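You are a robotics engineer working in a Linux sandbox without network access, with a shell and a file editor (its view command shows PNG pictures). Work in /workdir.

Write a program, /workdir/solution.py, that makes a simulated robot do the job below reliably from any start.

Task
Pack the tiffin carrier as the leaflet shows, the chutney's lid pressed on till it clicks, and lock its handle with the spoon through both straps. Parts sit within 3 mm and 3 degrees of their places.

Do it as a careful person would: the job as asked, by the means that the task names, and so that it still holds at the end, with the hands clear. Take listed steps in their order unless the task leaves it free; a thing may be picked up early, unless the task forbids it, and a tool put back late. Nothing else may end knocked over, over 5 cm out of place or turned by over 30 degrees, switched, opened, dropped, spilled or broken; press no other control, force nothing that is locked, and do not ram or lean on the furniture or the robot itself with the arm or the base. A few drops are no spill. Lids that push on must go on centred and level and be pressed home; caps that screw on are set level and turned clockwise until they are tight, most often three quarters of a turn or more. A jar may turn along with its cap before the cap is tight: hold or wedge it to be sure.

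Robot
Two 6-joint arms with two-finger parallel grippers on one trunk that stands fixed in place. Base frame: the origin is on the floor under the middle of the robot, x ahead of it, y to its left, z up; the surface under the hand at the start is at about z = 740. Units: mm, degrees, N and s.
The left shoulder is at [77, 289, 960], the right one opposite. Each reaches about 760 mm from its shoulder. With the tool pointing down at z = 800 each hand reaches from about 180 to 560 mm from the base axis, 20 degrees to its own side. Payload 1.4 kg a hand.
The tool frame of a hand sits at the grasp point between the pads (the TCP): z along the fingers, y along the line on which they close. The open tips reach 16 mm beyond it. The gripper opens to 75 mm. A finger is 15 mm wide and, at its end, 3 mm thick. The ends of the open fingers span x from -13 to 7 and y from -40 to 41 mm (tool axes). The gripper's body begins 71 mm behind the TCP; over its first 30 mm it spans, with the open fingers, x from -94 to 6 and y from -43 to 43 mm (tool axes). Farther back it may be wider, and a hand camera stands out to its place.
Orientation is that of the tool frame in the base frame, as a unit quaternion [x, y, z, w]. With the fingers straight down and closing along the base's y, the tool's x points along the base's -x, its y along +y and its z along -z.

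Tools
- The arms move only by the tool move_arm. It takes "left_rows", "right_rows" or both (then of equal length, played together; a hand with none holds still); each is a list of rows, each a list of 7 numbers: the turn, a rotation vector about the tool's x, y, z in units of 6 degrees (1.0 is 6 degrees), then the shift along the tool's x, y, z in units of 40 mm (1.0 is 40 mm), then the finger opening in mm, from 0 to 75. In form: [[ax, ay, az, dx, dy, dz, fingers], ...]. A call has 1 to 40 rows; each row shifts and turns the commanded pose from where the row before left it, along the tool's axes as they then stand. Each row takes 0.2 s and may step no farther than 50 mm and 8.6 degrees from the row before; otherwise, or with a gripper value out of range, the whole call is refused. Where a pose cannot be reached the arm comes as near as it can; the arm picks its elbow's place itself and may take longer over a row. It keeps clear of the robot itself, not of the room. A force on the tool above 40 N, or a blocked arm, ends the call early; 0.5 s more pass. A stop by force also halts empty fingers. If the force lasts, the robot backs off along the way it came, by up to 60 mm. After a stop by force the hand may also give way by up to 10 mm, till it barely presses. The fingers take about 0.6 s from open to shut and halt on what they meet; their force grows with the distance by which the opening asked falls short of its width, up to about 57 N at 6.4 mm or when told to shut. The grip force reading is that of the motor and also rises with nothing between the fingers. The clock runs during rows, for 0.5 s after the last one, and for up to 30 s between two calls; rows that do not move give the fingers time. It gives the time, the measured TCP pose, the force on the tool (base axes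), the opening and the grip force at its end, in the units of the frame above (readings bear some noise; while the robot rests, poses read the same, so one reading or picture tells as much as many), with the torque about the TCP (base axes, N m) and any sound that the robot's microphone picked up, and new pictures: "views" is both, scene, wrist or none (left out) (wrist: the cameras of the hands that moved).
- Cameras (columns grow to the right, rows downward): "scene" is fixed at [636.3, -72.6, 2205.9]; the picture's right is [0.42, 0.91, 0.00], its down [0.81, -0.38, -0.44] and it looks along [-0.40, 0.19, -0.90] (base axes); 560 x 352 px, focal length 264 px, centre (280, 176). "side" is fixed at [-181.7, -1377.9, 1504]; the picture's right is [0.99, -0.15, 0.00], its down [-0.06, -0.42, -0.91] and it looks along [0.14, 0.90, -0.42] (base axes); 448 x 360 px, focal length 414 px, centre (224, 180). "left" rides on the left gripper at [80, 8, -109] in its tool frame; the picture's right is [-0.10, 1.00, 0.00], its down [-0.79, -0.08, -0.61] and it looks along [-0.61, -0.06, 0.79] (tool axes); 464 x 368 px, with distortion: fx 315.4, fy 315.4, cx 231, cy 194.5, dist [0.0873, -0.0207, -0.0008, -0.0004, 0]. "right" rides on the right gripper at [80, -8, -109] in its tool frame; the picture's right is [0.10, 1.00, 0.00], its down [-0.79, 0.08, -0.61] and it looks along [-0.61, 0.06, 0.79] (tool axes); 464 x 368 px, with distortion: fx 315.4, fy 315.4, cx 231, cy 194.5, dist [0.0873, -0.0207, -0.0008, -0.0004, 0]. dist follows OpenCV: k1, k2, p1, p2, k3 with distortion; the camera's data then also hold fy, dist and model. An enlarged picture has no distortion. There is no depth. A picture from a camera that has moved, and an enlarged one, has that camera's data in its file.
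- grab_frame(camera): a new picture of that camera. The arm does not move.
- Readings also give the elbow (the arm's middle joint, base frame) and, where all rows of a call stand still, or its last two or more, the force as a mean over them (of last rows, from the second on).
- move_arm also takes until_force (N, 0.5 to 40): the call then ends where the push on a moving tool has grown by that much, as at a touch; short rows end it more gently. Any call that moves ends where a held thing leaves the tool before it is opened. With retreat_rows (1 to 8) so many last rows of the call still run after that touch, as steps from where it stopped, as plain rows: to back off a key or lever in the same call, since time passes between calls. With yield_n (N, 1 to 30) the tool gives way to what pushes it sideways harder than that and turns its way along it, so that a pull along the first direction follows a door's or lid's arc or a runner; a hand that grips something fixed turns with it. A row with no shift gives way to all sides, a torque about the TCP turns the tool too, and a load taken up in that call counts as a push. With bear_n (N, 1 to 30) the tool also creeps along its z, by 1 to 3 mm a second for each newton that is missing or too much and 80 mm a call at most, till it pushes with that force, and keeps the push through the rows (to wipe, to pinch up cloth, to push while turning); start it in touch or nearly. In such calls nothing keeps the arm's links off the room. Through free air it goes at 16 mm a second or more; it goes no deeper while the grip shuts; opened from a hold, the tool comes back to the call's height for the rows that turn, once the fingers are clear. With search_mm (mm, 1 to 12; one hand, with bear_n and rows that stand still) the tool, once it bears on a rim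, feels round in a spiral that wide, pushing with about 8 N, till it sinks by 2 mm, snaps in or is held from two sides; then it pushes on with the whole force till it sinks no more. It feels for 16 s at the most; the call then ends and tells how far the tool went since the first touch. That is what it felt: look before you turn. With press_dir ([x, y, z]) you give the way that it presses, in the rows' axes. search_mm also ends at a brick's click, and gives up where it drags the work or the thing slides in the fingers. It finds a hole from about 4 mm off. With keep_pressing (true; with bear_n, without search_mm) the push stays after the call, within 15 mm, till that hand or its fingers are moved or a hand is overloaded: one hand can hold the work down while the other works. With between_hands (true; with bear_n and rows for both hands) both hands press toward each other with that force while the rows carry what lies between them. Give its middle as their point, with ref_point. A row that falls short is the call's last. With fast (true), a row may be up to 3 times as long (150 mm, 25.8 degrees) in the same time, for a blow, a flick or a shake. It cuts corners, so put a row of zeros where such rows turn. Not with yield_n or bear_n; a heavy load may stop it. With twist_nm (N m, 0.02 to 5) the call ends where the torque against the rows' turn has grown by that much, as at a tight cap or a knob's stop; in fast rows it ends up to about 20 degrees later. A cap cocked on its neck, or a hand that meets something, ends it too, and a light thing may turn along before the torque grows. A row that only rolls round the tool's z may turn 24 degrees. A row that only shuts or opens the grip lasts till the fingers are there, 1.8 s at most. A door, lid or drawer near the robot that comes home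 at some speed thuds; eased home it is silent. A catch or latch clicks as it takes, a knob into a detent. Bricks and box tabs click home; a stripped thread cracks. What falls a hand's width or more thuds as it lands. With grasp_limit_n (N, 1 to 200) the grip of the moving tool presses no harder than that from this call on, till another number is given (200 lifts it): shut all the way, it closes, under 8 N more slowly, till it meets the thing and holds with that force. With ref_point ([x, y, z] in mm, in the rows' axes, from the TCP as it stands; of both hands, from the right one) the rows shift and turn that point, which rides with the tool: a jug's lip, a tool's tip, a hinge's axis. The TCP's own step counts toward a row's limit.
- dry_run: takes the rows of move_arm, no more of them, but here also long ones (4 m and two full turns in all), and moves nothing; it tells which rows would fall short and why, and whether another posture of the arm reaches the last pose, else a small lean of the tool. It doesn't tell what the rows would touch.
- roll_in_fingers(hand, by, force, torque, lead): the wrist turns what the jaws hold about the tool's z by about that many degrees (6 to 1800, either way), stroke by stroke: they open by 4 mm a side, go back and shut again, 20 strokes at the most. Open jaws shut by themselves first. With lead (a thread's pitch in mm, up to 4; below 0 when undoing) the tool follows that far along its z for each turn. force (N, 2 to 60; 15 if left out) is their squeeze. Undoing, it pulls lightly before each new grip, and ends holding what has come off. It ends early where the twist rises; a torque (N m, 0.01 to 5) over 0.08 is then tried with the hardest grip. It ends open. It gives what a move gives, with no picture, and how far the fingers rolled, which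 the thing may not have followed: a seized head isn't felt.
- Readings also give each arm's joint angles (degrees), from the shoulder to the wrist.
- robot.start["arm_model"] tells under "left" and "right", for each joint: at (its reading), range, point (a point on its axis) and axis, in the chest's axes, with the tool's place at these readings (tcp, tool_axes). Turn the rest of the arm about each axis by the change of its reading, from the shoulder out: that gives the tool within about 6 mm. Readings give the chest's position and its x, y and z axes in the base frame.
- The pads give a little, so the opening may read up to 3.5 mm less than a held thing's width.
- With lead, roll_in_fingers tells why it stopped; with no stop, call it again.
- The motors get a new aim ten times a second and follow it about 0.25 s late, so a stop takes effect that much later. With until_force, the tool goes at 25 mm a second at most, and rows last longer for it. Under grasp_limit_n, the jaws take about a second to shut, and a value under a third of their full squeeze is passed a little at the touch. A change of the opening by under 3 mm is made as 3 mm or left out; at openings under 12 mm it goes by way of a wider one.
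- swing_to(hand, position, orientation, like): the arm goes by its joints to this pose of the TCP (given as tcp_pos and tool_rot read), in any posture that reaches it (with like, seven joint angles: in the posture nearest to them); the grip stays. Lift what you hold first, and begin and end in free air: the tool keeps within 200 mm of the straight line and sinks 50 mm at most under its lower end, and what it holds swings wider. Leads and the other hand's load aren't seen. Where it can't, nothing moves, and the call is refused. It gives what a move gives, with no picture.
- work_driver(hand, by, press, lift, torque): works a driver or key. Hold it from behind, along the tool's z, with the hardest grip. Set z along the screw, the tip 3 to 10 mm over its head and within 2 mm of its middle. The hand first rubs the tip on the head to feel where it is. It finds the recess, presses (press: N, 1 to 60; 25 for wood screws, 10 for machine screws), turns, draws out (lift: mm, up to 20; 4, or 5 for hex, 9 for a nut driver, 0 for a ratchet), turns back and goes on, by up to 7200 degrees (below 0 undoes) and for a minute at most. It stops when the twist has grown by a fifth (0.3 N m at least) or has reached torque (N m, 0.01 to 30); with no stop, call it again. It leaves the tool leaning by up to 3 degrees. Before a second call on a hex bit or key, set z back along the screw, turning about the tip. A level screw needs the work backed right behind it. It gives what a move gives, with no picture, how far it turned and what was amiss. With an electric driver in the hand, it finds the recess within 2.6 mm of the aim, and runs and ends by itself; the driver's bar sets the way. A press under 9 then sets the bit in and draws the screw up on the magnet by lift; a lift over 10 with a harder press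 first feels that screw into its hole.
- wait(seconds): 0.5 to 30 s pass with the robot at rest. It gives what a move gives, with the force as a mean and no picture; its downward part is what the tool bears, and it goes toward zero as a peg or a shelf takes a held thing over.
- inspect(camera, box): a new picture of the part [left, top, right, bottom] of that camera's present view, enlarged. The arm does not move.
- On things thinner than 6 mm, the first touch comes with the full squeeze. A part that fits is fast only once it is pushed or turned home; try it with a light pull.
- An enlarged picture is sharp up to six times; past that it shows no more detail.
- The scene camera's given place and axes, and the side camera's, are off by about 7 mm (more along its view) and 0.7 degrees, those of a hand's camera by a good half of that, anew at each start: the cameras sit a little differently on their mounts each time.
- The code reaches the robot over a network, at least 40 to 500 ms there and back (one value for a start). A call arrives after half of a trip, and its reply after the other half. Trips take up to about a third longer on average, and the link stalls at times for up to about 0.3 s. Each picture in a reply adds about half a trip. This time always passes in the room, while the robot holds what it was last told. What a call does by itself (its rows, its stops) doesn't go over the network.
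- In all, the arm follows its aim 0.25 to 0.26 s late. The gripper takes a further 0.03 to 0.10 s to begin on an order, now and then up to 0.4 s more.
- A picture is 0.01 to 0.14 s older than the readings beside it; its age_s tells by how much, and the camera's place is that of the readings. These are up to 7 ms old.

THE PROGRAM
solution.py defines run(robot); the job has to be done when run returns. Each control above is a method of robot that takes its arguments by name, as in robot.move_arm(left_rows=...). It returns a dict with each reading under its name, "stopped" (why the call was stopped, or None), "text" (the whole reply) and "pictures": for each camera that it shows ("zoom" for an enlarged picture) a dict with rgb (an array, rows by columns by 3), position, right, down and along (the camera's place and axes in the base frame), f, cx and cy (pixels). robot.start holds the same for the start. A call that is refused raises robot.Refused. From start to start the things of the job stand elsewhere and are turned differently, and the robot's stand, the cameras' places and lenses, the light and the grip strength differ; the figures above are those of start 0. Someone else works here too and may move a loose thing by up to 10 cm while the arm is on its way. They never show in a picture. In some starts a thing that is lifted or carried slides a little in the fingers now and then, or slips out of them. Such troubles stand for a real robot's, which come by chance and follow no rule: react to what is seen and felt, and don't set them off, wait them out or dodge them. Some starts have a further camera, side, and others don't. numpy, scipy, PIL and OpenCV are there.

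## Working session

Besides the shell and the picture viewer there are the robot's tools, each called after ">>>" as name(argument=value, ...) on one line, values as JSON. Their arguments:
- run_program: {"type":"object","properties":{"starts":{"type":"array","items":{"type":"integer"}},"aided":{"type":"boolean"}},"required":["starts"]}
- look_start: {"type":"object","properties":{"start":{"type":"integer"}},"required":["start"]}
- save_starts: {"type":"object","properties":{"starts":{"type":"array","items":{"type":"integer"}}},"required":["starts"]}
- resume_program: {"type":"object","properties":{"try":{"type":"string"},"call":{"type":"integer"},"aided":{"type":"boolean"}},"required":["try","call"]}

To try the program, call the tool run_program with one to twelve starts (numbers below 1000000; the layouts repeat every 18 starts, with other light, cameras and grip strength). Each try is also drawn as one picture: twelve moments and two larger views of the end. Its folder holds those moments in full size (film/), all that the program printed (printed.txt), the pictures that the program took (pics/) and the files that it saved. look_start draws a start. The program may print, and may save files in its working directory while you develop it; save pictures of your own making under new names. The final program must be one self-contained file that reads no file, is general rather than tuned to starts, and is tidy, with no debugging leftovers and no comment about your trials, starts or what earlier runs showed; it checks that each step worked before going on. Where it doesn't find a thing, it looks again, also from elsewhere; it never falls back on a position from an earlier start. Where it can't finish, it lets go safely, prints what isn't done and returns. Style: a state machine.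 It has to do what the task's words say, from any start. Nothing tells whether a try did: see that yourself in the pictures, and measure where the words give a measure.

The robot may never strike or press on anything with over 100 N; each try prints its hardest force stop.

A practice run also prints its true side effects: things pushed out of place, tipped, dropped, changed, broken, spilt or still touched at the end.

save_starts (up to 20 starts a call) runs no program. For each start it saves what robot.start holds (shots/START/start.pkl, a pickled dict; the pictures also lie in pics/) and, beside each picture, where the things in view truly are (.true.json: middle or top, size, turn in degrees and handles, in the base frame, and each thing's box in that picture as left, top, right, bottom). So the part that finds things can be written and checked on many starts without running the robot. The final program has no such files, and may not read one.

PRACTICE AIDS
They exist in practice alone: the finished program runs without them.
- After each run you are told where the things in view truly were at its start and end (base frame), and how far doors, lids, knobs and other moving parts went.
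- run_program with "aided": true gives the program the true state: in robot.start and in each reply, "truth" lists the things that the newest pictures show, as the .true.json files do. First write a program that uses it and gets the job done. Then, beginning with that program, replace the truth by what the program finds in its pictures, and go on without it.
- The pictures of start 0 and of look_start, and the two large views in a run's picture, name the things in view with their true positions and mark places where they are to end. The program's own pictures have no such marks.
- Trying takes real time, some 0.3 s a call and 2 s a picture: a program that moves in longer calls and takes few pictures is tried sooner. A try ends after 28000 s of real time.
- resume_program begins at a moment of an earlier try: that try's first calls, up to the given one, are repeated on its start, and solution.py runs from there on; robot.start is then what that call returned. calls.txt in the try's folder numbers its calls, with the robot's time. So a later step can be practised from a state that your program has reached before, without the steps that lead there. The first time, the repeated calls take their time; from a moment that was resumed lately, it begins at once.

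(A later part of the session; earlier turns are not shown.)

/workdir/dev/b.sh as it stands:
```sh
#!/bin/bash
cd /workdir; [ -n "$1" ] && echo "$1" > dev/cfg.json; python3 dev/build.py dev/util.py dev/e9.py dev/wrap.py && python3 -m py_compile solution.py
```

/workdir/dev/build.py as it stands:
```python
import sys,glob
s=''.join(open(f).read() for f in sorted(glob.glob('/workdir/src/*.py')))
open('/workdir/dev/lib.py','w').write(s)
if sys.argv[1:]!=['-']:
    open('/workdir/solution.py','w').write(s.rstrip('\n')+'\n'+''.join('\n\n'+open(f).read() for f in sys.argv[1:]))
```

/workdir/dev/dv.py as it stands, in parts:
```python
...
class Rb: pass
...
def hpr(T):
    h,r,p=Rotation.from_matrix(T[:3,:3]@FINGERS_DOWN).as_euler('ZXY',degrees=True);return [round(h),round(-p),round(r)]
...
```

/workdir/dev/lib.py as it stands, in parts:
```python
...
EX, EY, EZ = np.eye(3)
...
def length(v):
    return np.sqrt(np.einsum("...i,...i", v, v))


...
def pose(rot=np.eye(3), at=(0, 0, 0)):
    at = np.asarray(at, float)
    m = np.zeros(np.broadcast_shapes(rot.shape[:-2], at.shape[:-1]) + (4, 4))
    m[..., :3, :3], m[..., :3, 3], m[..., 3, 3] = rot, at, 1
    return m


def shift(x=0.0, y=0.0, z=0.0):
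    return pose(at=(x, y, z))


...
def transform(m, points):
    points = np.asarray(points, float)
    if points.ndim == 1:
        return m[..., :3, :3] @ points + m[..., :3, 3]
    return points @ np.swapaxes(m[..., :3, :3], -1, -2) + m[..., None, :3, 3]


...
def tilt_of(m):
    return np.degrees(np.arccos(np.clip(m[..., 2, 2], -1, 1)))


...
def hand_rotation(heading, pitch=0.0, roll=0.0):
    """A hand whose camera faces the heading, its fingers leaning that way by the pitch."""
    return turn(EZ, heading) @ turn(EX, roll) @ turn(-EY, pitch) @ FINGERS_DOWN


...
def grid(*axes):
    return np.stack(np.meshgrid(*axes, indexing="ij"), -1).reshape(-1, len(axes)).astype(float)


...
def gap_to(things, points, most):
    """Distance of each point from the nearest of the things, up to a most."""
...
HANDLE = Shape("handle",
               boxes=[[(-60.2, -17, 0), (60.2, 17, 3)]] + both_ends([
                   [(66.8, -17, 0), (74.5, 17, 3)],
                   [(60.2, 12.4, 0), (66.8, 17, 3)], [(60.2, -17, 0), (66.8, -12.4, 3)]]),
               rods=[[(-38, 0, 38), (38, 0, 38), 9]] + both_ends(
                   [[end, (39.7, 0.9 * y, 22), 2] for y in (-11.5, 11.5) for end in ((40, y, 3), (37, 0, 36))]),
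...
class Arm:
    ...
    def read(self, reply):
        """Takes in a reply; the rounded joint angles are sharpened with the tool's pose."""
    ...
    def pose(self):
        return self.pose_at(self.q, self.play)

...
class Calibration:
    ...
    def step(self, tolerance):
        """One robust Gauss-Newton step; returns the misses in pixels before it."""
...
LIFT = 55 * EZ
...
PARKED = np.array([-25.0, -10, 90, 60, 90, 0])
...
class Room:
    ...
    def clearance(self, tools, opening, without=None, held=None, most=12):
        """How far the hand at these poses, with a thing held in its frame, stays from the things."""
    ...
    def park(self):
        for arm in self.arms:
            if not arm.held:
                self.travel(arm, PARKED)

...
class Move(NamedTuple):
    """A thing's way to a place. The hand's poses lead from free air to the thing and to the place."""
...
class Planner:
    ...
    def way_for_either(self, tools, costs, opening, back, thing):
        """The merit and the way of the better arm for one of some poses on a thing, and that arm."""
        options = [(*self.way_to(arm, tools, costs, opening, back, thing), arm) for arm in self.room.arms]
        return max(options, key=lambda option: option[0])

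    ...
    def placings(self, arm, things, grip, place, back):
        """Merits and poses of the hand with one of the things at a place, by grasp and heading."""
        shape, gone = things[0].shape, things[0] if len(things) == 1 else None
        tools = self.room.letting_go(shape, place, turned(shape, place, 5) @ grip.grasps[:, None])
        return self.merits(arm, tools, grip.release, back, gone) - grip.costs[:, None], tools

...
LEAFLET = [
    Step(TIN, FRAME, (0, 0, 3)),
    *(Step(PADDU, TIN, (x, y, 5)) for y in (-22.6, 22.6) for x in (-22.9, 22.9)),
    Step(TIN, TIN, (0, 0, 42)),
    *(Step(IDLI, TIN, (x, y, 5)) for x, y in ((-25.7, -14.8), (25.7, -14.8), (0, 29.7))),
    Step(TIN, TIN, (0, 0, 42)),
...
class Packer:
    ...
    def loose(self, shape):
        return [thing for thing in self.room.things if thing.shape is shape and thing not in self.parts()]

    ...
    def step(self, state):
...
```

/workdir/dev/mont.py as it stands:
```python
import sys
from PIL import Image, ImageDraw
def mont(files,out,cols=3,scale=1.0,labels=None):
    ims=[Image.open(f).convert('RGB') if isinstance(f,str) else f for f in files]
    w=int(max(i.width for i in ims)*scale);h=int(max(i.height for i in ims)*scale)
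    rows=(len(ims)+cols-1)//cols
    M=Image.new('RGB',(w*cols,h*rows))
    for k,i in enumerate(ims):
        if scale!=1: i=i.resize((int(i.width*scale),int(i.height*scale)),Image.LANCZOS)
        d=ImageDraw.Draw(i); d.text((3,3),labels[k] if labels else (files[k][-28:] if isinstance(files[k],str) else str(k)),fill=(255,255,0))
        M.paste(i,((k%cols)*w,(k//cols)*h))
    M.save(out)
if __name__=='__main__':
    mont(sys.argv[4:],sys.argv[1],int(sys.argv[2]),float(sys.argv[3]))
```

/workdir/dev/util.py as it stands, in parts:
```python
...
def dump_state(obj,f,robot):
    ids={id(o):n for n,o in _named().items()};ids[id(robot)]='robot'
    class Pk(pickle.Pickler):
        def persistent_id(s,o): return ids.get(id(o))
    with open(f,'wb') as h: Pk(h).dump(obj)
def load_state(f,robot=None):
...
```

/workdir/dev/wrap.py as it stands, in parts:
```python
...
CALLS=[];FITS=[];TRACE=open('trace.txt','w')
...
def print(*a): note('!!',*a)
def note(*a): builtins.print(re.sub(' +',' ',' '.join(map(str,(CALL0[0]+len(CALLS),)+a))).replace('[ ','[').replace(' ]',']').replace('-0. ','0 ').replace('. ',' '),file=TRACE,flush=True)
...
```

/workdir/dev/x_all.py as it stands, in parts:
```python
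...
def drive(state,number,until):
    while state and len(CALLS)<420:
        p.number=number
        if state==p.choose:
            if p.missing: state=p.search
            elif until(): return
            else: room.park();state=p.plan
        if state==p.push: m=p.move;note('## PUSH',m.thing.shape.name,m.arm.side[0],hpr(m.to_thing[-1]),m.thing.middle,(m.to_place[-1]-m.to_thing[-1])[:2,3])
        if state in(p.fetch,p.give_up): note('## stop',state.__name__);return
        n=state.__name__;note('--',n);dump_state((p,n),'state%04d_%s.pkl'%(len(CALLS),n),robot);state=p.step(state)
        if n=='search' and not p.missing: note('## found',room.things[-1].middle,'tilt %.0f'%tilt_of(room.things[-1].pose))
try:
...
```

```bash
cd /workdir; cat src/g_find.py; cat src/bb_parts.py; cat dev/e9.py; cat dev/dv.py | head -60
```

```text
# ----------------------------------------------------------------------------------------------
# Finding things: patches of the right colour and size seen from above, then their outlines
# ----------------------------------------------------------------------------------------------

TABLE_TINT = (0, 0, -0.1), (0.09, 0.09, 0.35)
STEEL = (0.16, 0.05, 0.7), (0.09, 0.09, 0.45)
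# For each shape: its tint with that tint's spread, and the height on it at which it shows.
COLOURS = {
    FRAME: (*STEEL, 3), TIN: (*STEEL, 47), LID: (*STEEL, 17), SPOON: (*STEEL, 2),
    HANDLE: ((0.12, 0.07, -0.55), (0.1, 0.1, 0.25), 38), REST: ((0.5, -0.3, -0.3), (0.15, 0.25, 0.45), 3),
    PADDU: ((0.64, -0.52, -0.4), (0.15, 0.22, 0.4), 13), IDLI: ((0.18, 0.04, 0.73), (0.08, 0.08, 0.28), 10),
    LADDU: ((0.41, -1.25, 0.33), (0.15, 0.55, 0.35), 15), CUP: ((-0.12, -0.88, 0.29), (0.08, 0.25, 0.3), 25),
    CAP: ((-0.65, -0.43, 0.46), (0.24, 0.14, 0.3), 11)}
CONTENTS = (CUP, CAP, PADDU, IDLI, LADDU)
ROUND = (TIN, LID, *CONTENTS)
WHOLE_TABLE = np.array([[150, -580], [880, 720]])
CELL = 3.0
ON_ITS_SIDE = pose(turn(EX, np.array([-102.5, 102.5])), 38 * EZ) @ shift(z=-38)  # a handle's turns about its bar


def table_colour(views):
    spots = grid(np.arange(250, 650, 10), np.arange(-300, 500, 10), [TABLE_Z])
    pixels = [view.project(spots) for view in views]
    return np.median(np.vstack([view.colours(p[view.shows(p)]) for view, p in zip(views, pixels)]), axis=0)


def likeness(colour, views, spots):
    """How well what is seen at some spots agrees with a colour, from 0 to 1."""
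    tint, spread = colour[:2]
    total, count = np.zeros(len(spots)), np.full(len(spots), 1e-3)
    for view in views:
        forward, _, steepness = unit(view.pose[:3, 3] - spots).T
        past_stand = (spots[:, 0] - STAND_X) * steepness + (STAND_Z - spots[:, 2]) * forward > 0
        index = np.flatnonzero((steepness > 0.5) & past_stand)
        pixels = view.project(spots[index])
        seen = view.shows(pixels)
        index, weight = index[seen], steepness[index[seen]] ** 4
        total[index] += weight * np.exp(-0.5 * np.sum(((view.tints(pixels[seen]) - tint) / spread) ** 2, 1))
        count[index] += weight
    return total / count


def patches(shape, views, area, z):
    """Poses at which a shape would cover a patch of its colour, with their scores."""
    xs, ys = (np.arange(low, high, CELL) for low, high in np.clip(area, *WHOLE_TABLE).T)
    height = COLOURS[shape][2]
    field = likeness(COLOURS[shape], views, grid(xs, ys, [z + height])).reshape(len(xs), -1).astype(np.float32)
    steps = CELL * np.arange(-int(shape.radius / CELL) - 4, int(shape.radius / CELL) + 5)
    cells, disc = grid(steps, steps, [height]), shape in ROUND or shape is FRAME
    best, yaws = np.zeros((2, *field.shape))
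    for yaw in [0] if disc else range(0, 360 if shape is SPOON else 180, 3):
        gaps = length(cells[:, :2]) - shape.radius if disc else shape.distance(cells @ turn(EZ, yaw))
        inside, beside = gaps < 0.5, (gaps > 2) & (gaps < 10)
        kernel = (inside / inside.sum() - beside / beside.sum()).reshape(len(steps), -1)
        scores = cv2.filter2D(field, -1, kernel, borderType=cv2.BORDER_CONSTANT)
        best, yaws = np.maximum(scores, best), np.where(scores > best, yaw, yaws)
    peaks = 10 + np.argwhere(((best == ndimage.maximum_filter(best, 13)) & (best > 0.12))[10:-10, 10:-10])
    return [(best[i, j], upright([xs[i], ys[j], z], yaws[i, j])) for i, j in peaks]


def best_views(views, thing, count):
    points = transform(thing.pose, thing.shape.skin[::5])
    worth = [view.shows(view.project(points)).mean() ** 2 * unit(view.pose[:3, 3] - thing.middle)[2]
             / length(view.pose[:3, 3] - thing.middle) for view in views]
    return [views[i] for i in np.argsort(worth)[::-1][:count]]


def likely_poses(shape, views, others, area=WHOLE_TABLE, levels=(), lost=False):
    """The patches on the table, or at some levels, that none of the other things accounts for; the best first."""
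    levels = levels or [TABLE_Z + 2] + [TABLE_Z + 15] * (shape is SPOON)
    found = [patch for z in levels for patch in patches(shape, views, area, z)]
    if lost and shape is HANDLE:
        found += [(score, at) for score, sunk in patches(shape, views, area, TABLE_Z - 29) for at in sunk @ ON_ITS_SIDE]
    free = [(score, at) for score, at in found if not any(overlap(Thing(shape, at), thing) for thing in others)]
    return sorted(free, key=lambda patch: -patch[0])


def find(shape, views, others, guesses, count=1, near=None, lost=False):
    """From scored guesses, up to so many things of a shape that are none of the others, and not far from a place.
    A lost one may lie askew."""
    rated = []
    for score, guess in guesses[:count + 6]:
        chosen = best_views(views, Thing(shape, guess), 6)
        tilt = 0.8 * (shape is SPOON)
        spread = np.array([3, 3, 2.5, tilt, tilt, 0 if shape in ROUND else 2])
        if shape is FRAME:
            guess = with_straps(Fit(FRAME_FOOT, guess, chosen, spread).pose, chosen)
        fit = Fit(shape, guess, chosen, spread, others)
        if lost and fit.support < 0.9:
            spread = spread + np.array([0, 0, 0, 300, 300, 300 * shape.soft]) / shape.radius
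            askew = max((Fit(shape, at, chosen, spread, others) for at in [guess, *on_rim(shape, guess)]),
                        key=lambda fit: fit.support)
            fit = askew if askew.support > max(0.8, fit.support + 0.07) else fit
        far = 0 if near is None else np.clip((length(fit.pose[:3, 3] - near) - 480) / 150, 0, 0.4)
        merit = fit.support + score - far
        if fit.support > 0.75 and fit.seen > 0.4 and merit > (1.05 if lost else 1.17):
            rated.append((merit + fit.support, Thing(shape, fit.pose)))
    things = []
    for _, thing in sorted(rated, key=lambda item: -item[0]):
        if not any(overlap(thing, other) for other in things + others):
            things.append(thing)
    return things[:count]


def on_rim(shape, flat):
    """The poses in which flat food may roll to a stop."""
    rots = turn(EZ, np.arange(0, 180, 30)) @ turn(EX, 90)
    return flat @ pose(rots, shape.radius * EZ) @ shift(*-shape.middle) if shape in (PADDU, IDLI) else []


def overlap(thing, other):
    """Whether a thing cannot be where it seems to be, for another one is there."""
    shapes = {thing.shape, other.shape}
    if shapes <= {*CONTENTS}:
        return length(thing.middle - other.middle) < 18 / len(shapes)
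    if shapes & {*CONTENTS} and shapes & {FRAME, TIN, LID} or shapes in ({TIN, FRAME}, {SPOON, REST}, {SPOON, HANDLE}):
        return False
    return min(other.distance(thing.pose[:3, 3]), thing.distance(other.pose[:3, 3])) < 8


def with_straps(foot, views):
    """The pose of the frame, given that of its round foot: turned so that its straps lie on edges."""
    def on_edges(at):
        return EdgeProfiles(STRAP_EDGES, at, views, np.zeros(6), at, (), 0).nearest(np.zeros(7), 2.5)[1].sum()

    return max((foot @ upright([0, 0, 0], yaw) for yaw in range(0, 180, 2)), key=on_edges)


def find_carrier(rim_height, views, others, area):
    """The pose of the frame, from the ring of edges that the uppermost rim on it makes."""
    xs, ys = (np.arange(low, high, 1.5) for low, high in np.transpose(area))
    spots, field = grid(xs, ys, [TABLE_Z + rim_height]), 0
    for view in views:
        slope = np.sqrt(sum(np.sum(d**2, -1) for d in np.gradient(view.smooth / SHADES, axis=(0, 1)))) / view.grain
        field += sample(np.float32(slope**2 / (slope**2 + 9)), view.project(spots)) * view.shows(view.project(spots))
    ring = np.float32(np.abs(1.5 * np.hypot(*np.ogrid[-45:46, -45:46]) - 59) < 2)
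    scores = cv2.filter2D(np.float32(field).reshape(len(xs), -1), -1, ring - ring.mean(),
                          borderType=cv2.BORDER_CONSTANT)
    peaks = np.flatnonzero(scores == ndimage.maximum_filter(scores, 13))
    for x, y, _ in spots[peaks[np.argsort(-scores.flat[peaks])[:8]]]:
        stack = Thing(Shape("stack", rings=[(0, 58, 0, rim_height)]), shift(x, y, TABLE_Z))
        if not any(overlap(stack, other) for other in others):
            fit = Fit(FRAME, with_straps(stack.pose, views), views, [2, 2, 1, 0, 0, 2], [stack, *others])
            if fit.support > 0.75 and fit.seen > 0.3:
                return fit.pose
    return None


def levelling(things):
    """The small correction of the calibrated frame that puts the things' feet on the table."""
    feet = np.array([thing.pose[:3, 3] for thing in things if not thing.shape.soft and thing.shape is not SPOON])
    middle = feet.mean(0)
    spots = feet[:, :2] - middle[:2]
    slope = np.linalg.solve(spots.T @ spots + 60**2 * np.eye(2), spots.T @ feet[:, 2])
    return pose(from_rotvec(np.degrees([-slope[1], slope[0], 0])), [*middle[:2], TABLE_Z]) @ shift(*-middle)


def find_leaflet(points, rng):
    """The leaflet's stand, from the features that lie in a plane leaning away from the robot."""
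    points = points[np.all((points > [500, -600, TABLE_Z + 5]) & (points < [1200, 600, 1100]), axis=1)]
    a, b, c = points[rng.integers(0, len(points), (3, 300))]
    normals = unit(np.cross(b - a, c - a))
    inside = np.abs(np.einsum("nij,nj->ni", points - a[:, None], normals)) < 3
    sheet = points[inside[np.argmax(inside.sum(1) * (np.abs(normals[:, 0]) > 0.3))]]
    normal = np.linalg.svd(sheet - sheet.mean(0), full_matrices=False)[2][2]
    normal = normal * np.sign(normal[2])
    across = unit(np.cross(EZ, normal))
    at = pose(np.c_[across, np.cross(normal, across), normal], sheet.mean(0))
    low, high = np.percentile(transform(inverse(at), sheet), [0.5, 99.5], axis=0)
    return Thing(Shape("leaflet", boxes=[[low - [35, 80, 60], high + [35, 35, 0]]]), at)


def bare_spots(views, things):
    """Spots where nothing but known things stands, with the radius that is flat there."""
    xs, ys = (np.arange(low, high, 5) for low, high in WHOLE_TABLE.T)
    spots = grid(xs, ys, [TABLE_Z])
    steel = [thing for thing in things if thing.shape in (TIN, LID, HANDLE, CUP, CAP)]
    bare = (likeness(TABLE_TINT, views, spots) > 0.4) | (gap_to(steel, spots, 20) < 15)
    bare = ndimage.median_filter(bare.reshape(len(xs), -1), 3)
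    radii = 5 * ndimage.distance_transform_edt(np.pad(bare, 1))[1:-1, 1:-1]
    table = np.c_[spots, radii.ravel()].reshape(len(xs), -1, 4)[::4, ::4].reshape(-1, 4)
    spots = np.vstack([table] + [[*thing.pose[:3, 3], 32] for thing in things if thing.shape.soft])
    return spots[:, :3], spots[:, 3]


def rectangle(x0, x1, half_width, z):
    return [(x0, -half_width, z), (x1, -half_width, z), (x1, half_width, z), (x0, half_width, z), (x0, -half_width, z)]


def strap_face(x):
    side = [(x, 11, 8), (x, 11, 140), (x, 11, 161.3), (x, 6, 168)]
    hole = [(x, -6.2, 150), (x, -6.2, 158), (x, 6.2, 158), (x, 6.2, 150), (x, -6.2, 150)]
    return [side + [(x, -y, z) for x, y, z in side[::-1]], hole]


FRAME = Shape("frame", rings=[(0, 65, 0, 3), (58, 61, 2, 7)],
              boxes=both_ends([[(62.2, -11, 0), (64.8, 11, 150)], [(62.2, -11, 150), (64.8, -6.2, 161.3)],
                               [(62.2, 6.2, 150), (64.8, 11, 161.3)], [(62.2, -8, 158), (64.8, 8, 165)],
                               [(62.2, -6, 165), (64.8, 6, 168)]]),
              circles=[(65, 3)], lines=both_ends(strap_face(62.2) + strap_face(64.8)))
FRAME_FOOT = Shape("frame's foot", rings=FRAME.rings, circles=[(65, 3), (61, 7), (58, 7)])
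STRAP_EDGES = Shape("straps", rings=FRAME.rings, lines=both_ends(strap_face(63.5)), spacing=6)
TIN = Shape("tin", rings=[(0, 56.2, 0, 5), (57.2, 60, 5.6, 46.8)], circles=[(59.4, 47), (57.8, 47), (60, 5.6)])
LID = Shape("lid", rings=[(0, 56.2, 0, 5), (57.2, 60, 5.6, 16.8)], circles=[(59.4, 17), (57.8, 17), (60, 5.6)])
CUP = Shape("chutney cup", rings=[(0, 19, 0, 2.2), (0, 22, 2.2, 25), (20.8, 22, 25, 27.6)],
            circles=[(22, 27.6), (20.8, 27.6), (22, 2.2)])
CAP = Shape("chutney lid", rings=[(0, 23.3, 0, 11.4), (23, 24, 0, 10.6), (24, 24.8, 0, 2)],
            circles=[(24, 10.8), (24.8, 0.2)])
PADDU = Shape("paddu", balls=[[(0, 0, 13), (19.75, 19.75, 14.5)]], soft=True)
IDLI = Shape("idli", balls=[[(0, 0, 10), (22.9, 22.9, 11.2)]], soft=True)
LADDU = Shape("laddu", balls=[[(0, 0, 15), (16.7, 16.7, 16.7)]], soft=True)
HANDLE = Shape("handle",
               boxes=[[(-60.2, -17, 0), (60.2, 17, 3)]] + both_ends([
                   [(66.8, -17, 0), (74.5, 17, 3)],
                   [(60.2, 12.4, 0), (66.8, 17, 3)], [(60.2, -17, 0), (66.8, -12.4, 3)]]),
               rods=[[(-38, 0, 38), (38, 0, 38), 9]] + both_ends(
                   [[end, (39.7, 0.9 * y, 22), 2] for y in (-11.5, 11.5) for end in ((40, y, 3), (37, 0, 36))]),
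               lines=[rectangle(-74.5, 74.5, 17, 3)] + both_ends([rectangle(60.2, 66.8, 12.4, 3)]))
# The spoon's origin is the point of its shaft that ends up over the middle of the carrier.
SHAFT = [(81, 4), (-43, 4), (-83, 4), (-90, 1.5)]
SPOON = Shape("spoon", boxes=[[(-83, -4, 0), (81, 4, 3)], [(-90, -1.5, 0), (-83, 1.5, 3)],
                              [(84, -8, -1), (117, 8, 2.9)], [(91, -12, -4), (110, 12, 2.9)]],
              lines=[[(x, y, z) for x, y in SHAFT] + [(x, -y, z) for x, y in SHAFT[::-1]] for z in (0.3, 3)]
              + [around(24)[1:] * [-20.3, 14, 0] + [100.3, 0, 3]])
REST = Shape("spoon rest", boxes=[[(-49, -18, 0), (49, 18, 4)]] + both_ends([[(49, -20, 0), (59, 20, 15)]]),
             lines=both_ends([rectangle(49, 59, 20, 15)]) + [[(-49, y, 4), (49, y, 4)] for y in (-18, 18)])

STAND_X, STAND_Z = 152, 872
STAND = Thing(Shape("robot's stand", boxes=[[(-90, -450, 812), (STAND_X, 450, STAND_Z)]],
                    rods=[[(-70, 0, STAND_Z), (-70, 0, 1500), 45]]), np.eye(4))
WRIST = (-44, 0, -171)
PALM = Shape("palm and camera", boxes=[[(-94, -43, -63), (8, 43, -101)], [(-44, -18, -112), (80, 18, -135)]],
             rods=[[(-44, 0, -100), (-44, 0, -200), 33], [(87, -28, -119), (87, 28, -119), 23]])
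# Sections of a finger: z, x of its back and front, y of its pad and outside from the pad's end.
FINGER = np.array([[16, -6, 6.3, 0, 2], [0, -20, 6.5, 0, 5], [-9, -28, 6.8, 0, 6.5], [-20, -38, 7.2, 0.6, 11],
                   [-30, -47, 7.6, 1.2, 15.5], [-40, -59, 8, 1.8, 20], [-48, -76, 8.4, 2.4, 23.5],
                   [-53, -94, 8.6, 2.7, 26], [-70, -94, 9, 3, 26]])


def finger_corners(opening):
    """Corners by finger, section and corner."""
    z, back, front, pad, outside = FINGER.T
    corners = np.stack([np.c_[x, y + opening / 2, z] for x, y in
                        [(back, pad), (front, pad), (front, outside), (back, outside)]], 1)
    return np.array([corners, corners * [1, -1, 1]])


class Hand:
    """The shape of a hand in its tool frame."""
    middle, size = np.array([8.0, 0, -92]), 165

    def __init__(self, opening):
        self.opening = opening

    def distance(self, points):
        x, y, z = np.moveaxis(points, -1, 0)
        back, front, pad, outside = (np.interp(-z, -FINGER[:, 0], column) for column in FINGER.T[1:])
        y = np.abs(y) - self.opening / 2
        fingers = beyond(np.maximum(0.75 * (back - x), x - front), np.maximum(pad - y, 0.95 * (y - outside)),
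                         np.maximum(z - FINGER[0, 0], FINGER[-1, 0] - z))
        return np.minimum(fingers, PALM.distance(points))


def hand_points(opening):
    """A coarse cloud of points on the hand."""
    body, wrist = grid([-94, -43, 8], [-43, 0, 43], [-63, -101, -150]), grid([-80, -10], [-35, 35], [-200])
    camera = grid([70, 104], [-28, 28], [-102, -136])
    return np.vstack([body, wrist, camera, finger_corners(opening)[:, [0, 2, 4, 7, 8]].reshape(-1, 3)])


def run(robot):
    import json,glob,time
    cfg=json.load(open('/workdir/dev/cfg.json'))
    for c in cfg.get('among',[]):
        p,_=load_state(sorted(glob.glob('/workdir/runs/%s*/state%04d*'%tuple(c[:2])),key=os.path.getmtime)[0],robot)
        if all(np.abs(np.subtract(a.reply[a.side+'_tcp_pos'],robot.start[a.side+'_tcp_pos'])).max()<3 for a in p.arms) and abs(p.arms[0].reply['time']-robot.start['time'])<60: cfg['resume']=c[:2];cfg.update(*c[2:])
    if 'resume' in cfg:
        p,name=load_state(sorted(glob.glob('/workdir/runs/%s*/state%04d*'%tuple(cfg['resume'])),key=os.path.getmtime)[0],robot);state=getattr(p,cfg.get('state',name));CALL0[0]=cfg['resume'][1]
        p.__dict__.setdefault('stirred',False);p.__dict__.setdefault('misses',{n:0 for n in p.packed});p.planner.__dict__.setdefault('failed',[]);p.room.__dict__.setdefault('left_edge',0)
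        for a in p.arms:
            a.__dict__.setdefault('grip',None)
            if a.doubt.ndim==3: a.lag,a.load,a.doubt=FRICTION_LAG.copy(),0.,np.diag(np.r_[AIM_DOUBT,np.full(6,.06),0]**2)
        G=dict(globals(),p=p,cfg=cfg,state=state,robot=robot);exec(open('/workdir/dev/'+cfg['file']).read() if 'file' in cfg else cfg.get('exec',''),G);state=G['state']
    else:
        p=Packer(robot);state=p.survey
        if cfg.get('scene'):
            s=next(s for s in(0,3,4,7,8,11,13,17) if pickle.load(open(f'/workdir/shots/{s}/start.pkl','rb'))['left_tcp_pos']==robot.start['left_tcp_pos'])
            load_scene(p.arms,p.room,s);p.room.park();state=p.orient
    while state:
        n=state.__name__;QUIET[0]=n=='survey'
        p.survey_views=p.survey_views if not p.room.frame else []
        dump_state((p,n),'state%04d_%s.pkl'%(CALL0[0]+len(CALLS),n),robot)
        if n=='choose' and 'first' in cfg:
            G=dict(globals(),p=p,cfg=cfg,state=state,robot=robot);exec(open('/workdir/dev/'+cfg.pop('first')).read(),G);state=G['state'];continue
        if n=='choose' and (len(p.packed)>=cfg.get('upto',99) or len(CALLS)>cfg.get('calls',1e9)) or sum(p.setbacks.values())>cfg.get('setbacks',99): break
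        if n in('fetch','nudge','push'): m=p.move;note('== '+('MOVE' if n=='fetch' else n.upper()),p.number,m.thing.shape.name,m.arm.side[0],hpr(m.to_thing[-1]),hpr(m.to_place[-1]),'m%.1f'%m.merit,'' if p.direct else 'RELAY')
        else: note('--',n,round(time.process_time()),__import__('resource').getrusage(0).ru_maxrss//1000)
        t=p.unchecked;state=p.step(state)
        if n=='check' and state==p.choose: note('== PLACED' if p.number in p.packed else '!! OFF',transform(inverse(p.place(p.number)),t.pose[:3,3]),'t%.1f'%tilt_of(t.pose),[k for k in range(p.number) if k not in p.packed] or '')
def hpr(T):
    h,r,p=Rotation.from_matrix(T[:3,:3]@FINGERS_DOWN).as_euler('ZXY',degrees=True);return '%d,%d,%d'%(round(h),round(-p),round(r))
import sys,pickle,glob,os,time; sys.path.insert(0,'/workdir/dev')
import lib; from lib import *
from mont import mont
from PIL import Image
np.set_printoptions(suppress=True,linewidth=170,precision=2)
class Rb: pass
def arms_of(s=0,cal=None):
    r=Rb(); r.start=pickle.load(open(f'/workdir/shots/{s}/start.pkl','rb'))
    arms=[Arm(r,h) for h in('left','right')]
    if cal:
        for a,c in zip(arms,pickle.load(open(cal,'rb'))): a.offsets,a.base_error,a.flex,a.mount=c
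    return arms
def load(run,cal=None):
    d=glob.glob(f'/workdir/runs/{run}*')[0];s=int(d.split('start')[1])
    cal=cal or next((f for f in(d+'/cal.pkl',f'/workdir/dev/cal{s}.pkl') if os.path.exists(f)),None)
    arms=arms_of(s%18,cal);V=[]
    for e in sum((pickle.load(open(f,'rb')) for f in sorted(glob.glob(d+'/log*.pkl'))),[]):
        v=View.__new__(View);v.__dict__.update(e);v.arm=arms[v.side=='right'];V.append(v)
    return arms,V
def show(ims,cols=4,scale=1,out='/workdir/dev/m1.png',labels=None,gamma=1):
    ims=[getattr(i,'rgb',i) for i in ims];h=max(i.shape[0] for i in ims);w=max(i.shape[1] for i in ims)
    ims=[np.pad(i if i.ndim==3 else np.dstack([i]*3),((0,h-i.shape[0]),(0,w-i.shape[1]),(0,0))) for i in ims]
    mont([Image.fromarray(np.uint8(255*(np.clip(i,0,255)/255)**gamma)) for i in ims],out,cols,scale,labels or [str(i) for i in range(len(ims))])
def draw(v,pts,k=2,col=(255,0,0),im=None,line=False):
    im=cv2.resize(v.rgb,None,fx=k,fy=k,interpolation=cv2.INTER_CUBIC) if im is None else im
    u=np.round(((v.project(np.asarray(pts,float))+.5)*k-.5)*16).astype(np.int32)
    if line: cv2.polylines(im,[u],False,col,1,cv2.LINE_AA,4)
    else:
        for p in u: cv2.circle(im,tuple(map(int,p)),10,col,-1,cv2.LINE_AA,4)
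    return im
def rect(v,T,xr,yr,res=.2,step=10,gamma=.6):
    """warp onto plane z=0 of pose T, x to the right, y up; with grid ticks"""
    xs=np.arange(xr[0],xr[1],res);ys=np.arange(yr[1],yr[0],-res);X,Y=np.meshgrid(xs,ys)
    u=v.project(transform(T,np.c_[X.ravel(),Y.ravel(),0*X.ravel()])).reshape(*X.shape,2).astype(np.float32)
    im=cv2.remap(v.rgb,u,None,cv2.INTER_CUBIC);im=np.uint8(255*(im/255)**gamma);o=im.copy()
    for x in range(int(np.ceil(xr[0]/step))*step,int(xr[1]),step):
        c=int(round((x-xr[0])/res));cv2.line(o,(c,0),(c,9999),(255,0,0),1);cv2.putText(im,str(x),(c+1,im.shape[0]-3),0,.35,(255,255,0));cv2.putText(o,str(x),(c+1,im.shape[0]-3),0,.35,(255,255,0))
    for y in range(int(np.ceil(yr[0]/step))*step,int(yr[1]),step):
        c=int(round((yr[1]-y)/res));cv2.line(o,(0,c),(9999,c),(255,0,0),1);cv2.putText(im,str(y),(0,c-1),0,.35,(255,255,0));cv2.putText(o,str(y),(0,c-1),0,.35,(255,255,0))
    return cv2.addWeighted(im,.75,o,.25,0)
def plane(x,y,at=(0,0,0)): return pose(np.array([x,y,np.cross(x,y)]).T,at)
def overlay(v,shape,T,k=1.5,others=(),im=None,col=(255,0,0)):
    p,_=shape.outline(transform(inverse(T),v.pose[:3,3]));p=transform(T,p)
    return draw(v,p[in_sight([Thing(shape,T),*others],p,v.pose[:3,3])],k,col,im)
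def say(f,n=''): print(n,f.pose[:3,3],to_rotvec(f.pose[:3,:3]@turn(EZ,-heading_of(f.pose[:3,0])))[:2],round(heading_of(f.pose[:3,0]),2),'sup %.2f seen %.2f'%(f.support,f.seen),f.doubt)
import json
SURV={0:'011_start0',7:'011_start7',**{s:f'012_start{s}' for s in(3,4,8,11,13,17)}}
def truth(s):
    seen={}
    for f in glob.glob(f'/workdir/shots/{s%18}/pics/*.true.json'):
        for t in json.load(open(f))['things']: seen[tuple(t['centre'])]=t
    K=dict(frame=FRAME,tin=TIN,lid=LID,dumpling=PADDU,idli=IDLI,laddu=LADDU,cup=CUP,handle=HANDLE)
    return [Thing(K[t['name'].split()[-1]],upright(np.array(t['centre'])-[0,0,t['size'][2]/2],t['yaw'])) for t in seen.values()]
SH={s.name:s for s in COLOURS}
def things_of(s): return [Thing(SH[n],p) for n,p in pickle.load(open(f'/workdir/dev/things{s}.pkl','rb'))]
exec(open('/workdir/dev/util.py').read())
def scene(s):
    arms=arms_of(s%18);room=Room(arms);load_scene(arms,room,s)
    for a in arms: a.q=PARKED.copy()
    return arms,room
```

```bash
cd /workdir; cat > dev/x_knock.py <<'EOF'
def knock_plan(p):
    room=p.room;h,=p.loose(HANDLE)
    *angles,side=grid(range(0,360,15),range(-20,41,10),(-10,0,10),(-1,1)).T
    pushes=side[:,None]*h.pose[:3,1];top=h.pose[:3,3]+33*EZ
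    others=[t for t in room.things if t is not h]
    free={s:gap_to(others,transform(h.pose,grid(range(-75,76,10),[25*s,40*s,55*s,66*s],[8])),20).min() for s in(-1,1)}
    tools,ends=(pose(hand_rotation(*angles),spots)@shift(z=-16) for spots in(top-22*pushes,top+36*pushes))
    costs=length(np.transpose(angles[1:])/20)+np.array([20-free[s] for s in side])+99*(room.clearance(ends,0,h)<2)
    merit,way,arm=p.planner.way_for_either(tools,costs,0,LIFT,None)
    return way and Move(arm,h,None,0,None,way,ends[np.all(tools==way[-1],(1,2))],merit)
EOF
cat > dev/x_handle.py <<'EOF'
import traceback
exec(open('/workdir/dev/x_knock.py').read());room=p.room
def drive(state,number,until):
    while state and len(CALLS)<260:
        p.number=number
        if state==p.choose:
            if p.missing: state=p.search
            elif until(): return
            else: room.park();state=p.plan
        if state==p.push: m=p.move;note('## PUSH',m.thing.shape.name,m.arm.side[0],hpr(m.to_thing[-1]),m.thing.middle,(m.to_place[-1]-m.to_thing[-1])[:2,3],'m%.1f'%m.merit)
        if state in(p.fetch,p.give_up): note('## stop',state.__name__);return
        n=state.__name__;note('--',n);dump_state((p,n),'state%04d_%s.pkl'%(len(CALLS),n),robot);state=p.step(state)
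        if n=='search' and not p.missing: note('## found',room.things[-1].middle,'tilt %.0f'%tilt_of(room.things[-1].pose))
try:
    room.park();n=[s.shape for s in LEAFLET].index(HANDLE);p.move=knock_plan(p)
    drive(p.push,n,lambda:tilt_of(p.loose(HANDLE)[0].pose)<30 or p.placings[n]>=3)
except Exception: note('## exc',traceback.format_exc()[-300:])
state=None
EOF
cat > dev/t83.py <<'EOF'
from dv import *
exec(open('/workdir/dev/x_knock.py').read())
for d in sorted(glob.glob('/workdir/runs/082_*')):
    f=sorted(glob.glob(d+'/state*_choose.pkl'))[0]
    p,n=load_state(f,Rb())
    for a in p.arms: a.q=PARKED.copy()
    m=knock_plan(p);print(d[-8:],p.loose(HANDLE)[0].middle,m and (m.arm.side,round(m.merit,1)))
EOF
export OMP_NUM_THREADS=1 OPENBLAS_NUM_THREADS=1; python3 dev/build.py -; time python3 dev/t83.py
```

```text
start153 [562.57 219.33 762.93] ('left', np.float64(-0.3))
start172 [578.88 342.76 762.25] ('left', np.float64(-0.3))
start173 [729.94 247.27 762.04] None
start174 [666.89  36.3  762.28] ('left', np.float64(-2.7))
start175 [634.86 389.63 763.49] ('left', np.float64(-1.1))
start176 [604.19  92.3  762.37] ('left', np.float64(-0.8))
start177 [530.22 318.89 763.  ] ('left', np.float64(-0.3))
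start178 [637.2   89.43 762.04] ('left', np.float64(-1.4))
start180 [555.73 205.09 762.65] ('left', np.float64(-0.3))
start181 [646.97 371.79 764.01] ('left', np.float64(-1.4))
real	0m3.241s
user	0m2.956s
sys	0m0.200s
```

```bash
cd /workdir; dev/b.sh '{"setbacks":14,"first":"x_handle.py"}'
```

```text
(no output)
```

>>> run_program(starts=[153,172,174,176,177,178])

```text
start 153: the program ran to its end; ended at 327 s after 137 calls; force stops 0; side effects: none; picture: runs/083_start153/film.png
truly, at the start (base frame, mm): carrier frame middle [498.0, -6.0, 824.0], turned 88.0 degrees; tiffin tin middle [286.0, 159.0, 763.0], turned 90.0 degrees; tiffin tin middle [271.0, 311.0, 763.0], turned 88.0 degrees; tiffin tin middle [443.0, 345.0, 763.0], turned 65.0 degrees; shallow tiffin lid middle [454.0, 155.0, 748.0], turned 83.0 degrees; fried paddu dumpling middle [475.0, -271.0, 757.0], turned 145.0 degrees; fried paddu dumpling middle [360.0, -336.0, 757.0], turned -145.0 degrees; fried paddu dumpling middle [282.0, -378.0, 755.0], turned 160.0 degrees; fried paddu dumpling middle [337.0, -115.0, 757.0], turned -172.0 degrees; small idli middle [351.0, -239.0, 754.0], turned 60.0 degrees; small idli middle [653.0, -350.0, 750.0], turned 77.0 degrees; small idli middle [365.0, -24.0, 750.0], turned 62.0 degrees; boondi laddu middle [632.0, -282.0, 755.0], turned 87.0 degrees; boondi laddu middle [427.0, -366.0, 759.0], turned 78.0 degrees; chutney cup middle [274.0, 55.0, 754.0], turned -175.0 degrees; carrier handle middle [563.0, 220.0, 763.0], turned -90.0 degrees
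truly, at the end (base frame, mm): carrier frame middle [498.0, -6.0, 824.0], turned 88.0 degrees; tiffin tin middle [286.0, 159.0, 763.0], turned 90.0 degrees; tiffin tin middle [271.0, 311.0, 763.0], turned 88.0 degrees; tiffin tin middle [443.0, 345.0, 763.0], turned 65.0 degrees; shallow tiffin lid middle [454.0, 155.0, 748.0], turned 83.0 degrees; fried paddu dumpling middle [475.0, -271.0, 757.0], turned 145.0 degrees; fried paddu dumpling middle [360.0, -336.0, 757.0], turned -145.0 degrees; fried paddu dumpling middle [282.0, -378.0, 755.0], turned 160.0 degrees; fried paddu dumpling middle [337.0, -115.0, 757.0], turned -172.0 degrees; small idli middle [351.0, -239.0, 754.0], turned 60.0 degrees; small idli middle [653.0, -350.0, 750.0], turned 77.0 degrees; small idli middle [365.0, -24.0, 750.0], turned 62.0 degrees; boondi laddu middle [632.0, -282.0, 755.0], turned 87.0 degrees; boondi laddu middle [427.0, -366.0, 759.0], turned 78.0 degrees; chutney cup middle [274.0, 55.0, 754.0], turned -175.0 degrees; carrier handle middle [591.0, 219.0, 763.0], turned -90.0 degrees

start 172: the program ran to its end; ended at 329 s after 136 calls; force stops 0; side effects: none; picture: runs/083_start172/film.png
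truly, at the start (base frame, mm): carrier frame middle [432.0, 100.0, 824.0], turned -87.0 degrees; tiffin tin middle [270.0, 282.0, 763.0], turned 92.0 degrees; tiffin tin middle [287.0, 429.0, 763.0], turned 89.0 degrees; tiffin tin middle [494.0, 515.0, 763.0], turned 99.0 degrees; shallow tiffin lid middle [452.0, 290.0, 748.0], turned 103.0 degrees; fried paddu dumpling middle [292.0, -62.0, 757.0], turned -86.0 degrees; fried paddu dumpling middle [365.0, -18.0, 757.0], turned 37.0 degrees; fried paddu dumpling middle [565.0, -267.0, 753.0], turned -147.0 degrees; fried paddu dumpling middle [544.0, 57.0, 753.0], turned 11.0 degrees; small idli middle [546.0, 150.0, 750.0], turned -103.0 degrees; small idli middle [373.0, -110.0, 754.0], turned -28.0 degrees; small idli middle [294.0, -222.0, 754.0], turned 28.0 degrees; boondi laddu middle [451.0, -144.0, 759.0], turned 173.0 degrees; boondi laddu middle [687.0, -188.0, 755.0], turned -174.0 degrees; chutney cup middle [254.0, 136.0, 754.0], turned 90.0 degrees; carrier handle middle [580.0, 343.0, 763.0], turned -72.0 degrees
truly, at the end (base frame, mm): carrier frame middle [432.0, 100.0, 824.0], turned -87.0 degrees; tiffin tin middle [270.0, 282.0, 763.0], turned 92.0 degrees; tiffin tin middle [287.0, 429.0, 763.0], turned 89.0 degrees; tiffin tin middle [494.0, 515.0, 763.0], turned 99.0 degrees; shallow tiffin lid middle [452.0, 290.0, 748.0], turned 103.0 degrees; fried paddu dumpling middle [292.0, -62.0, 757.0], turned -86.0 degrees; fried paddu dumpling middle [365.0, -18.0, 757.0], turned 37.0 degrees; fried paddu dumpling middle [565.0, -267.0, 753.0], turned -147.0 degrees; fried paddu dumpling middle [544.0, 57.0, 753.0], turned 11.0 degrees; small idli middle [546.0, 150.0, 750.0], turned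 -103.0 degrees; small idli middle [373.0, -110.0, 754.0], turned -28.0 degrees; small idli middle [294.0, -222.0, 754.0], turned 28.0 degrees; boondi laddu middle [451.0, -144.0, 759.0], turned 173.0 degrees; boondi laddu middle [687.0, -188.0, 755.0], turned -174.0 degrees; chutney cup middle [254.0, 136.0, 754.0], turned 90.0 degrees; carrier handle middle [600.0, 348.0, 763.0], turned -74.0 degrees

start 174: the program ran to its end; ended at 311 s after 130 calls; force stops 0; side effects: none; picture: runs/083_start174/film.png
truly, at the start (base frame, mm): carrier frame middle [490.0, 10.0, 824.0], turned -77.0 degrees; tiffin tin middle [360.0, 174.0, 763.0], turned 84.0 degrees; tiffin tin middle [340.0, 334.0, 763.0], turned 94.0 degrees; tiffin tin middle [540.0, 418.0, 763.0], turned -31.0 degrees; shallow tiffin lid middle [556.0, 171.0, 748.0], turned -81.0 degrees; fried paddu dumpling middle [352.0, -145.0, 757.0], turned -96.0 degrees; fried paddu dumpling middle [508.0, -128.0, 757.0], turned -81.0 degrees; fried paddu dumpling middle [366.0, -222.0, 757.0], turned -103.0 degrees; fried paddu dumpling middle [430.0, -161.0, 757.0], turned 15.0 degrees; small idli middle [514.0, -396.0, 753.0], turned 135.0 degrees; small idli middle [431.0, -288.0, 754.0], turned -6.0 degrees; small idli middle [501.0, -233.0, 754.0], turned -83.0 degrees; boondi laddu middle [667.0, -255.0, 755.0], turned 119.0 degrees; boondi laddu middle [723.0, -325.0, 755.0], turned 136.0 degrees; chutney cup middle [355.0, 50.0, 754.0], turned 86.0 degrees; carrier handle middle [666.0, 33.0, 763.0], turned 86.0 degrees
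truly, at the end (base frame, mm): carrier frame middle [490.0, 10.0, 824.0], turned -77.0 degrees; tiffin tin middle [360.0, 174.0, 763.0], turned 84.0 degrees; tiffin tin middle [340.0, 334.0, 763.0], turned 94.0 degrees; tiffin tin middle [540.0, 418.0, 763.0], turned -31.0 degrees; shallow tiffin lid middle [556.0, 171.0, 748.0], turned -81.0 degrees; fried paddu dumpling middle [352.0, -145.0, 757.0], turned -96.0 degrees; fried paddu dumpling middle [508.0, -128.0, 757.0], turned -81.0 degrees; fried paddu dumpling middle [366.0, -222.0, 757.0], turned -103.0 degrees; fried paddu dumpling middle [430.0, -161.0, 757.0], turned 15.0 degrees; small idli middle [514.0, -396.0, 753.0], turned 135.0 degrees; small idli middle [431.0, -288.0, 754.0], turned -6.0 degrees; small idli middle [501.0, -233.0, 754.0], turned -83.0 degrees; boondi laddu middle [667.0, -255.0, 755.0], turned 119.0 degrees; boondi laddu middle [723.0, -325.0, 755.0], turned 136.0 degrees; chutney cup middle [355.0, 50.0, 754.0], turned 86.0 degrees; carrier handle middle [676.0, 32.0, 763.0], turned 87.0 degrees

start 176: the program ran to its end; ended at 283 s after 125 calls; force stops 0; side effects: none; picture: runs/083_start176/film.png
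truly, at the start (base frame, mm): carrier frame middle [413.0, 13.0, 824.0], turned -29.0 degrees; tiffin tin middle [297.0, 207.0, 763.0], turned 103.0 degrees; tiffin tin middle [352.0, 429.0, 763.0], turned -118.0 degrees; tiffin tin middle [637.0, 370.0, 763.0], turned 122.0 degrees; shallow tiffin lid middle [465.0, 207.0, 748.0], turned -15.0 degrees; fried paddu dumpling middle [296.0, -114.0, 757.0], turned -87.0 degrees; fried paddu dumpling middle [383.0, -311.0, 757.0], turned -175.0 degrees; fried paddu dumpling middle [307.0, -298.0, 757.0], turned -82.0 degrees; fried paddu dumpling middle [376.0, -118.0, 757.0], turned 24.0 degrees; small idli middle [372.0, -198.0, 754.0], turned 61.0 degrees; small idli middle [566.0, -302.0, 750.0], turned 27.0 degrees; small idli middle [456.0, -121.0, 754.0], turned 135.0 degrees; boondi laddu middle [452.0, -201.0, 759.0], turned 172.0 degrees; boondi laddu middle [442.0, -328.0, 759.0], turned 75.0 degrees; chutney cup middle [261.0, 71.0, 754.0], turned 86.0 degrees; carrier handle middle [607.0, 95.0, 763.0], turned 93.0 degrees
truly, at the end (base frame, mm): carrier frame middle [413.0, 13.0, 824.0], turned -29.0 degrees; tiffin tin middle [297.0, 207.0, 763.0], turned 103.0 degrees; tiffin tin middle [352.0, 429.0, 763.0], turned -118.0 degrees; tiffin tin middle [637.0, 370.0, 763.0], turned 122.0 degrees; shallow tiffin lid middle [465.0, 207.0, 748.0], turned -15.0 degrees; fried paddu dumpling middle [296.0, -114.0, 757.0], turned -87.0 degrees; fried paddu dumpling middle [383.0, -311.0, 757.0], turned -175.0 degrees; fried paddu dumpling middle [307.0, -298.0, 757.0], turned -82.0 degrees; fried paddu dumpling middle [376.0, -118.0, 757.0], turned 24.0 degrees; small idli middle [372.0, -198.0, 754.0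], turned 61.0 degrees; small idli middle [566.0, -302.0, 750.0], turned 27.0 degrees; small idli middle [456.0, -121.0, 754.0], turned 135.0 degrees; boondi laddu middle [452.0, -201.0, 759.0], turned 172.0 degrees; boondi laddu middle [442.0, -328.0, 759.0], turned 75.0 degrees; chutney cup middle [261.0, 71.0, 754.0], turned 86.0 degrees; carrier handle middle [616.0, 94.0, 763.0], turned 92.0 degrees

start 177: the program ran to its end; ended at 376 s after 149 calls; force stops 0; side effects: none; picture: runs/083_start177/film.png
truly, at the start (base frame, mm): carrier frame middle [387.0, 149.0, 824.0], turned -102.0 degrees; tiffin tin middle [255.0, 318.0, 763.0], turned 99.0 degrees; tiffin tin middle [269.0, 484.0, 763.0], turned 93.0 degrees; tiffin tin middle [442.0, 589.0, 763.0], turned -21.0 degrees; shallow tiffin lid middle [424.0, 347.0, 748.0], turned 96.0 degrees; fried paddu dumpling middle [276.0, 35.0, 757.0], turned 2.0 degrees; fried paddu dumpling middle [269.0, -145.0, 757.0], turned 87.0 degrees; fried paddu dumpling middle [292.0, -250.0, 753.0], turned 139.0 degrees; fried paddu dumpling middle [338.0, 25.0, 757.0], turned 116.0 degrees; small idli middle [259.0, -37.0, 754.0], turned 50.0 degrees; small idli middle [402.0, -195.0, 754.0], turned 22.0 degrees; small idli middle [409.0, 22.0, 754.0], turned 165.0 degrees; boondi laddu middle [418.0, -94.0, 759.0], turned 173.0 degrees; boondi laddu middle [532.0, -215.0, 755.0], turned -155.0 degrees; chutney cup middle [251.0, 195.0, 754.0], turned -133.0 degrees; carrier handle middle [532.0, 321.0, 763.0], turned -96.0 degrees
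truly, at the end (base frame, mm): carrier frame middle [387.0, 149.0, 824.0], turned -102.0 degrees; tiffin tin middle [255.0, 318.0, 763.0], turned 99.0 degrees; tiffin tin middle [269.0, 484.0, 763.0], turned 93.0 degrees; tiffin tin middle [442.0, 589.0, 763.0], turned -21.0 degrees; shallow tiffin lid middle [424.0, 347.0, 748.0], turned 96.0 degrees; fried paddu dumpling middle [276.0, 35.0, 757.0], turned 2.0 degrees; fried paddu dumpling middle [269.0, -145.0, 757.0], turned 87.0 degrees; fried paddu dumpling middle [292.0, -250.0, 753.0], turned 139.0 degrees; fried paddu dumpling middle [338.0, 25.0, 757.0], turned 116.0 degrees; small idli middle [259.0, -37.0, 754.0], turned 50.0 degrees; small idli middle [402.0, -195.0, 754.0], turned 22.0 degrees; small idli middle [409.0, 22.0, 754.0], turned 165.0 degrees; boondi laddu middle [418.0, -94.0, 759.0], turned 173.0 degrees; boondi laddu middle [532.0, -215.0, 755.0], turned -155.0 degrees; chutney cup middle [251.0, 195.0, 754.0], turned -133.0 degrees; carrier handle middle [579.0, 318.0, 763.0], turned -90.0 degrees

start 178: the program ran to its end; ended at 283 s after 124 calls; force stops 0; side effects: none; picture: runs/083_start178/film.png
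truly, at the start (base frame, mm): carrier frame middle [487.0, 13.0, 824.0], turned -85.0 degrees; tiffin tin middle [320.0, 161.0, 763.0], turned 91.0 degrees; tiffin tin middle [373.0, 374.0, 763.0], turned 73.0 degrees; tiffin tin middle [566.0, 330.0, 763.0], turned -5.0 degrees; shallow tiffin lid middle [503.0, 175.0, 748.0], turned 87.0 degrees; fried paddu dumpling middle [458.0, -91.0, 754.0], turned -92.0 degrees; fried paddu dumpling middle [424.0, -237.0, 757.0], turned -115.0 degrees; fried paddu dumpling middle [513.0, -376.0, 755.0], turned 99.0 degrees; fried paddu dumpling middle [319.0, -315.0, 757.0], turned 31.0 degrees; small idli middle [334.0, -154.0, 754.0], turned 67.0 degrees; small idli middle [390.0, -370.0, 753.0], turned 48.0 degrees; small idli middle [528.0, -142.0, 754.0], turned -5.0 degrees; boondi laddu middle [483.0, -235.0, 759.0], turned 173.0 degrees; boondi laddu middle [683.0, -202.0, 755.0], turned -77.0 degrees; chutney cup middle [324.0, 50.0, 754.0], turned 12.0 degrees; carrier handle middle [637.0, 94.0, 763.0], turned -113.0 degrees
truly, at the end (base frame, mm): carrier frame middle [487.0, 13.0, 824.0], turned -85.0 degrees; tiffin tin middle [320.0, 161.0, 763.0], turned 91.0 degrees; tiffin tin middle [373.0, 374.0, 763.0], turned 73.0 degrees; tiffin tin middle [566.0, 330.0, 763.0], turned -5.0 degrees; shallow tiffin lid middle [503.0, 175.0, 748.0], turned 87.0 degrees; fried paddu dumpling middle [458.0, -91.0, 754.0], turned -92.0 degrees; fried paddu dumpling middle [424.0, -237.0, 757.0], turned -115.0 degrees; fried paddu dumpling middle [513.0, -376.0, 755.0], turned 99.0 degrees; fried paddu dumpling middle [319.0, -315.0, 757.0], turned 31.0 degrees; small idli middle [334.0, -154.0, 754.0], turned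 67.0 degrees; small idli middle [390.0, -370.0, 753.0], turned 48.0 degrees; small idli middle [528.0, -142.0, 754.0], turned -5.0 degrees; boondi laddu middle [483.0, -235.0, 759.0], turned 173.0 degrees; boondi laddu middle [683.0, -202.0, 755.0], turned -77.0 degrees; chutney cup middle [324.0, 50.0, 754.0], turned 12.0 degrees; carrier handle middle [640.0, 93.0, 763.0], turned -113.0 degrees
```

```bash
cd /workdir; for d in runs/083_*; do echo $d; grep '##\|!!\|Setback' $d/trace.txt | cut -c1-170; done
```

```text
runs/083_start153
103 ## PUSH handle l 90,0,0 [563.6 217.3 762.5] [58 -0.3] m-0.3
133 !! Setback: the left arm cannot reach there
runs/083_start172
103 ## PUSH handle l 105,0,0 [578.1 342 762.3] [55.3 17.6] m-0.3
132 !! Setback: the left arm cannot reach there
runs/083_start174
104 ## PUSH handle l -45,40,10 [667.8 31.4 763.2] [57.9 -4.] m-2.7
127 !! Setback: the left arm cannot reach there
runs/083_start176
102 ## PUSH handle l 90,0,-10 [606.4 96.4 762.7] [57.9 3.2] m-0.8
122 !! Setback: the left arm cannot reach there
runs/083_start177
104 ## PUSH handle l 90,0,0 [528.8 321.3 762.9] [57.7 -5.5] m-0.3
149 ## found [575.8 319.1 763.1] tilt 0
runs/083_start178
103 ## PUSH handle l -135,-10,10 [635.5 90.1 762.5] [53.4 -22.5] m-1.3
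120 !! Setback: the left arm cannot reach there
```

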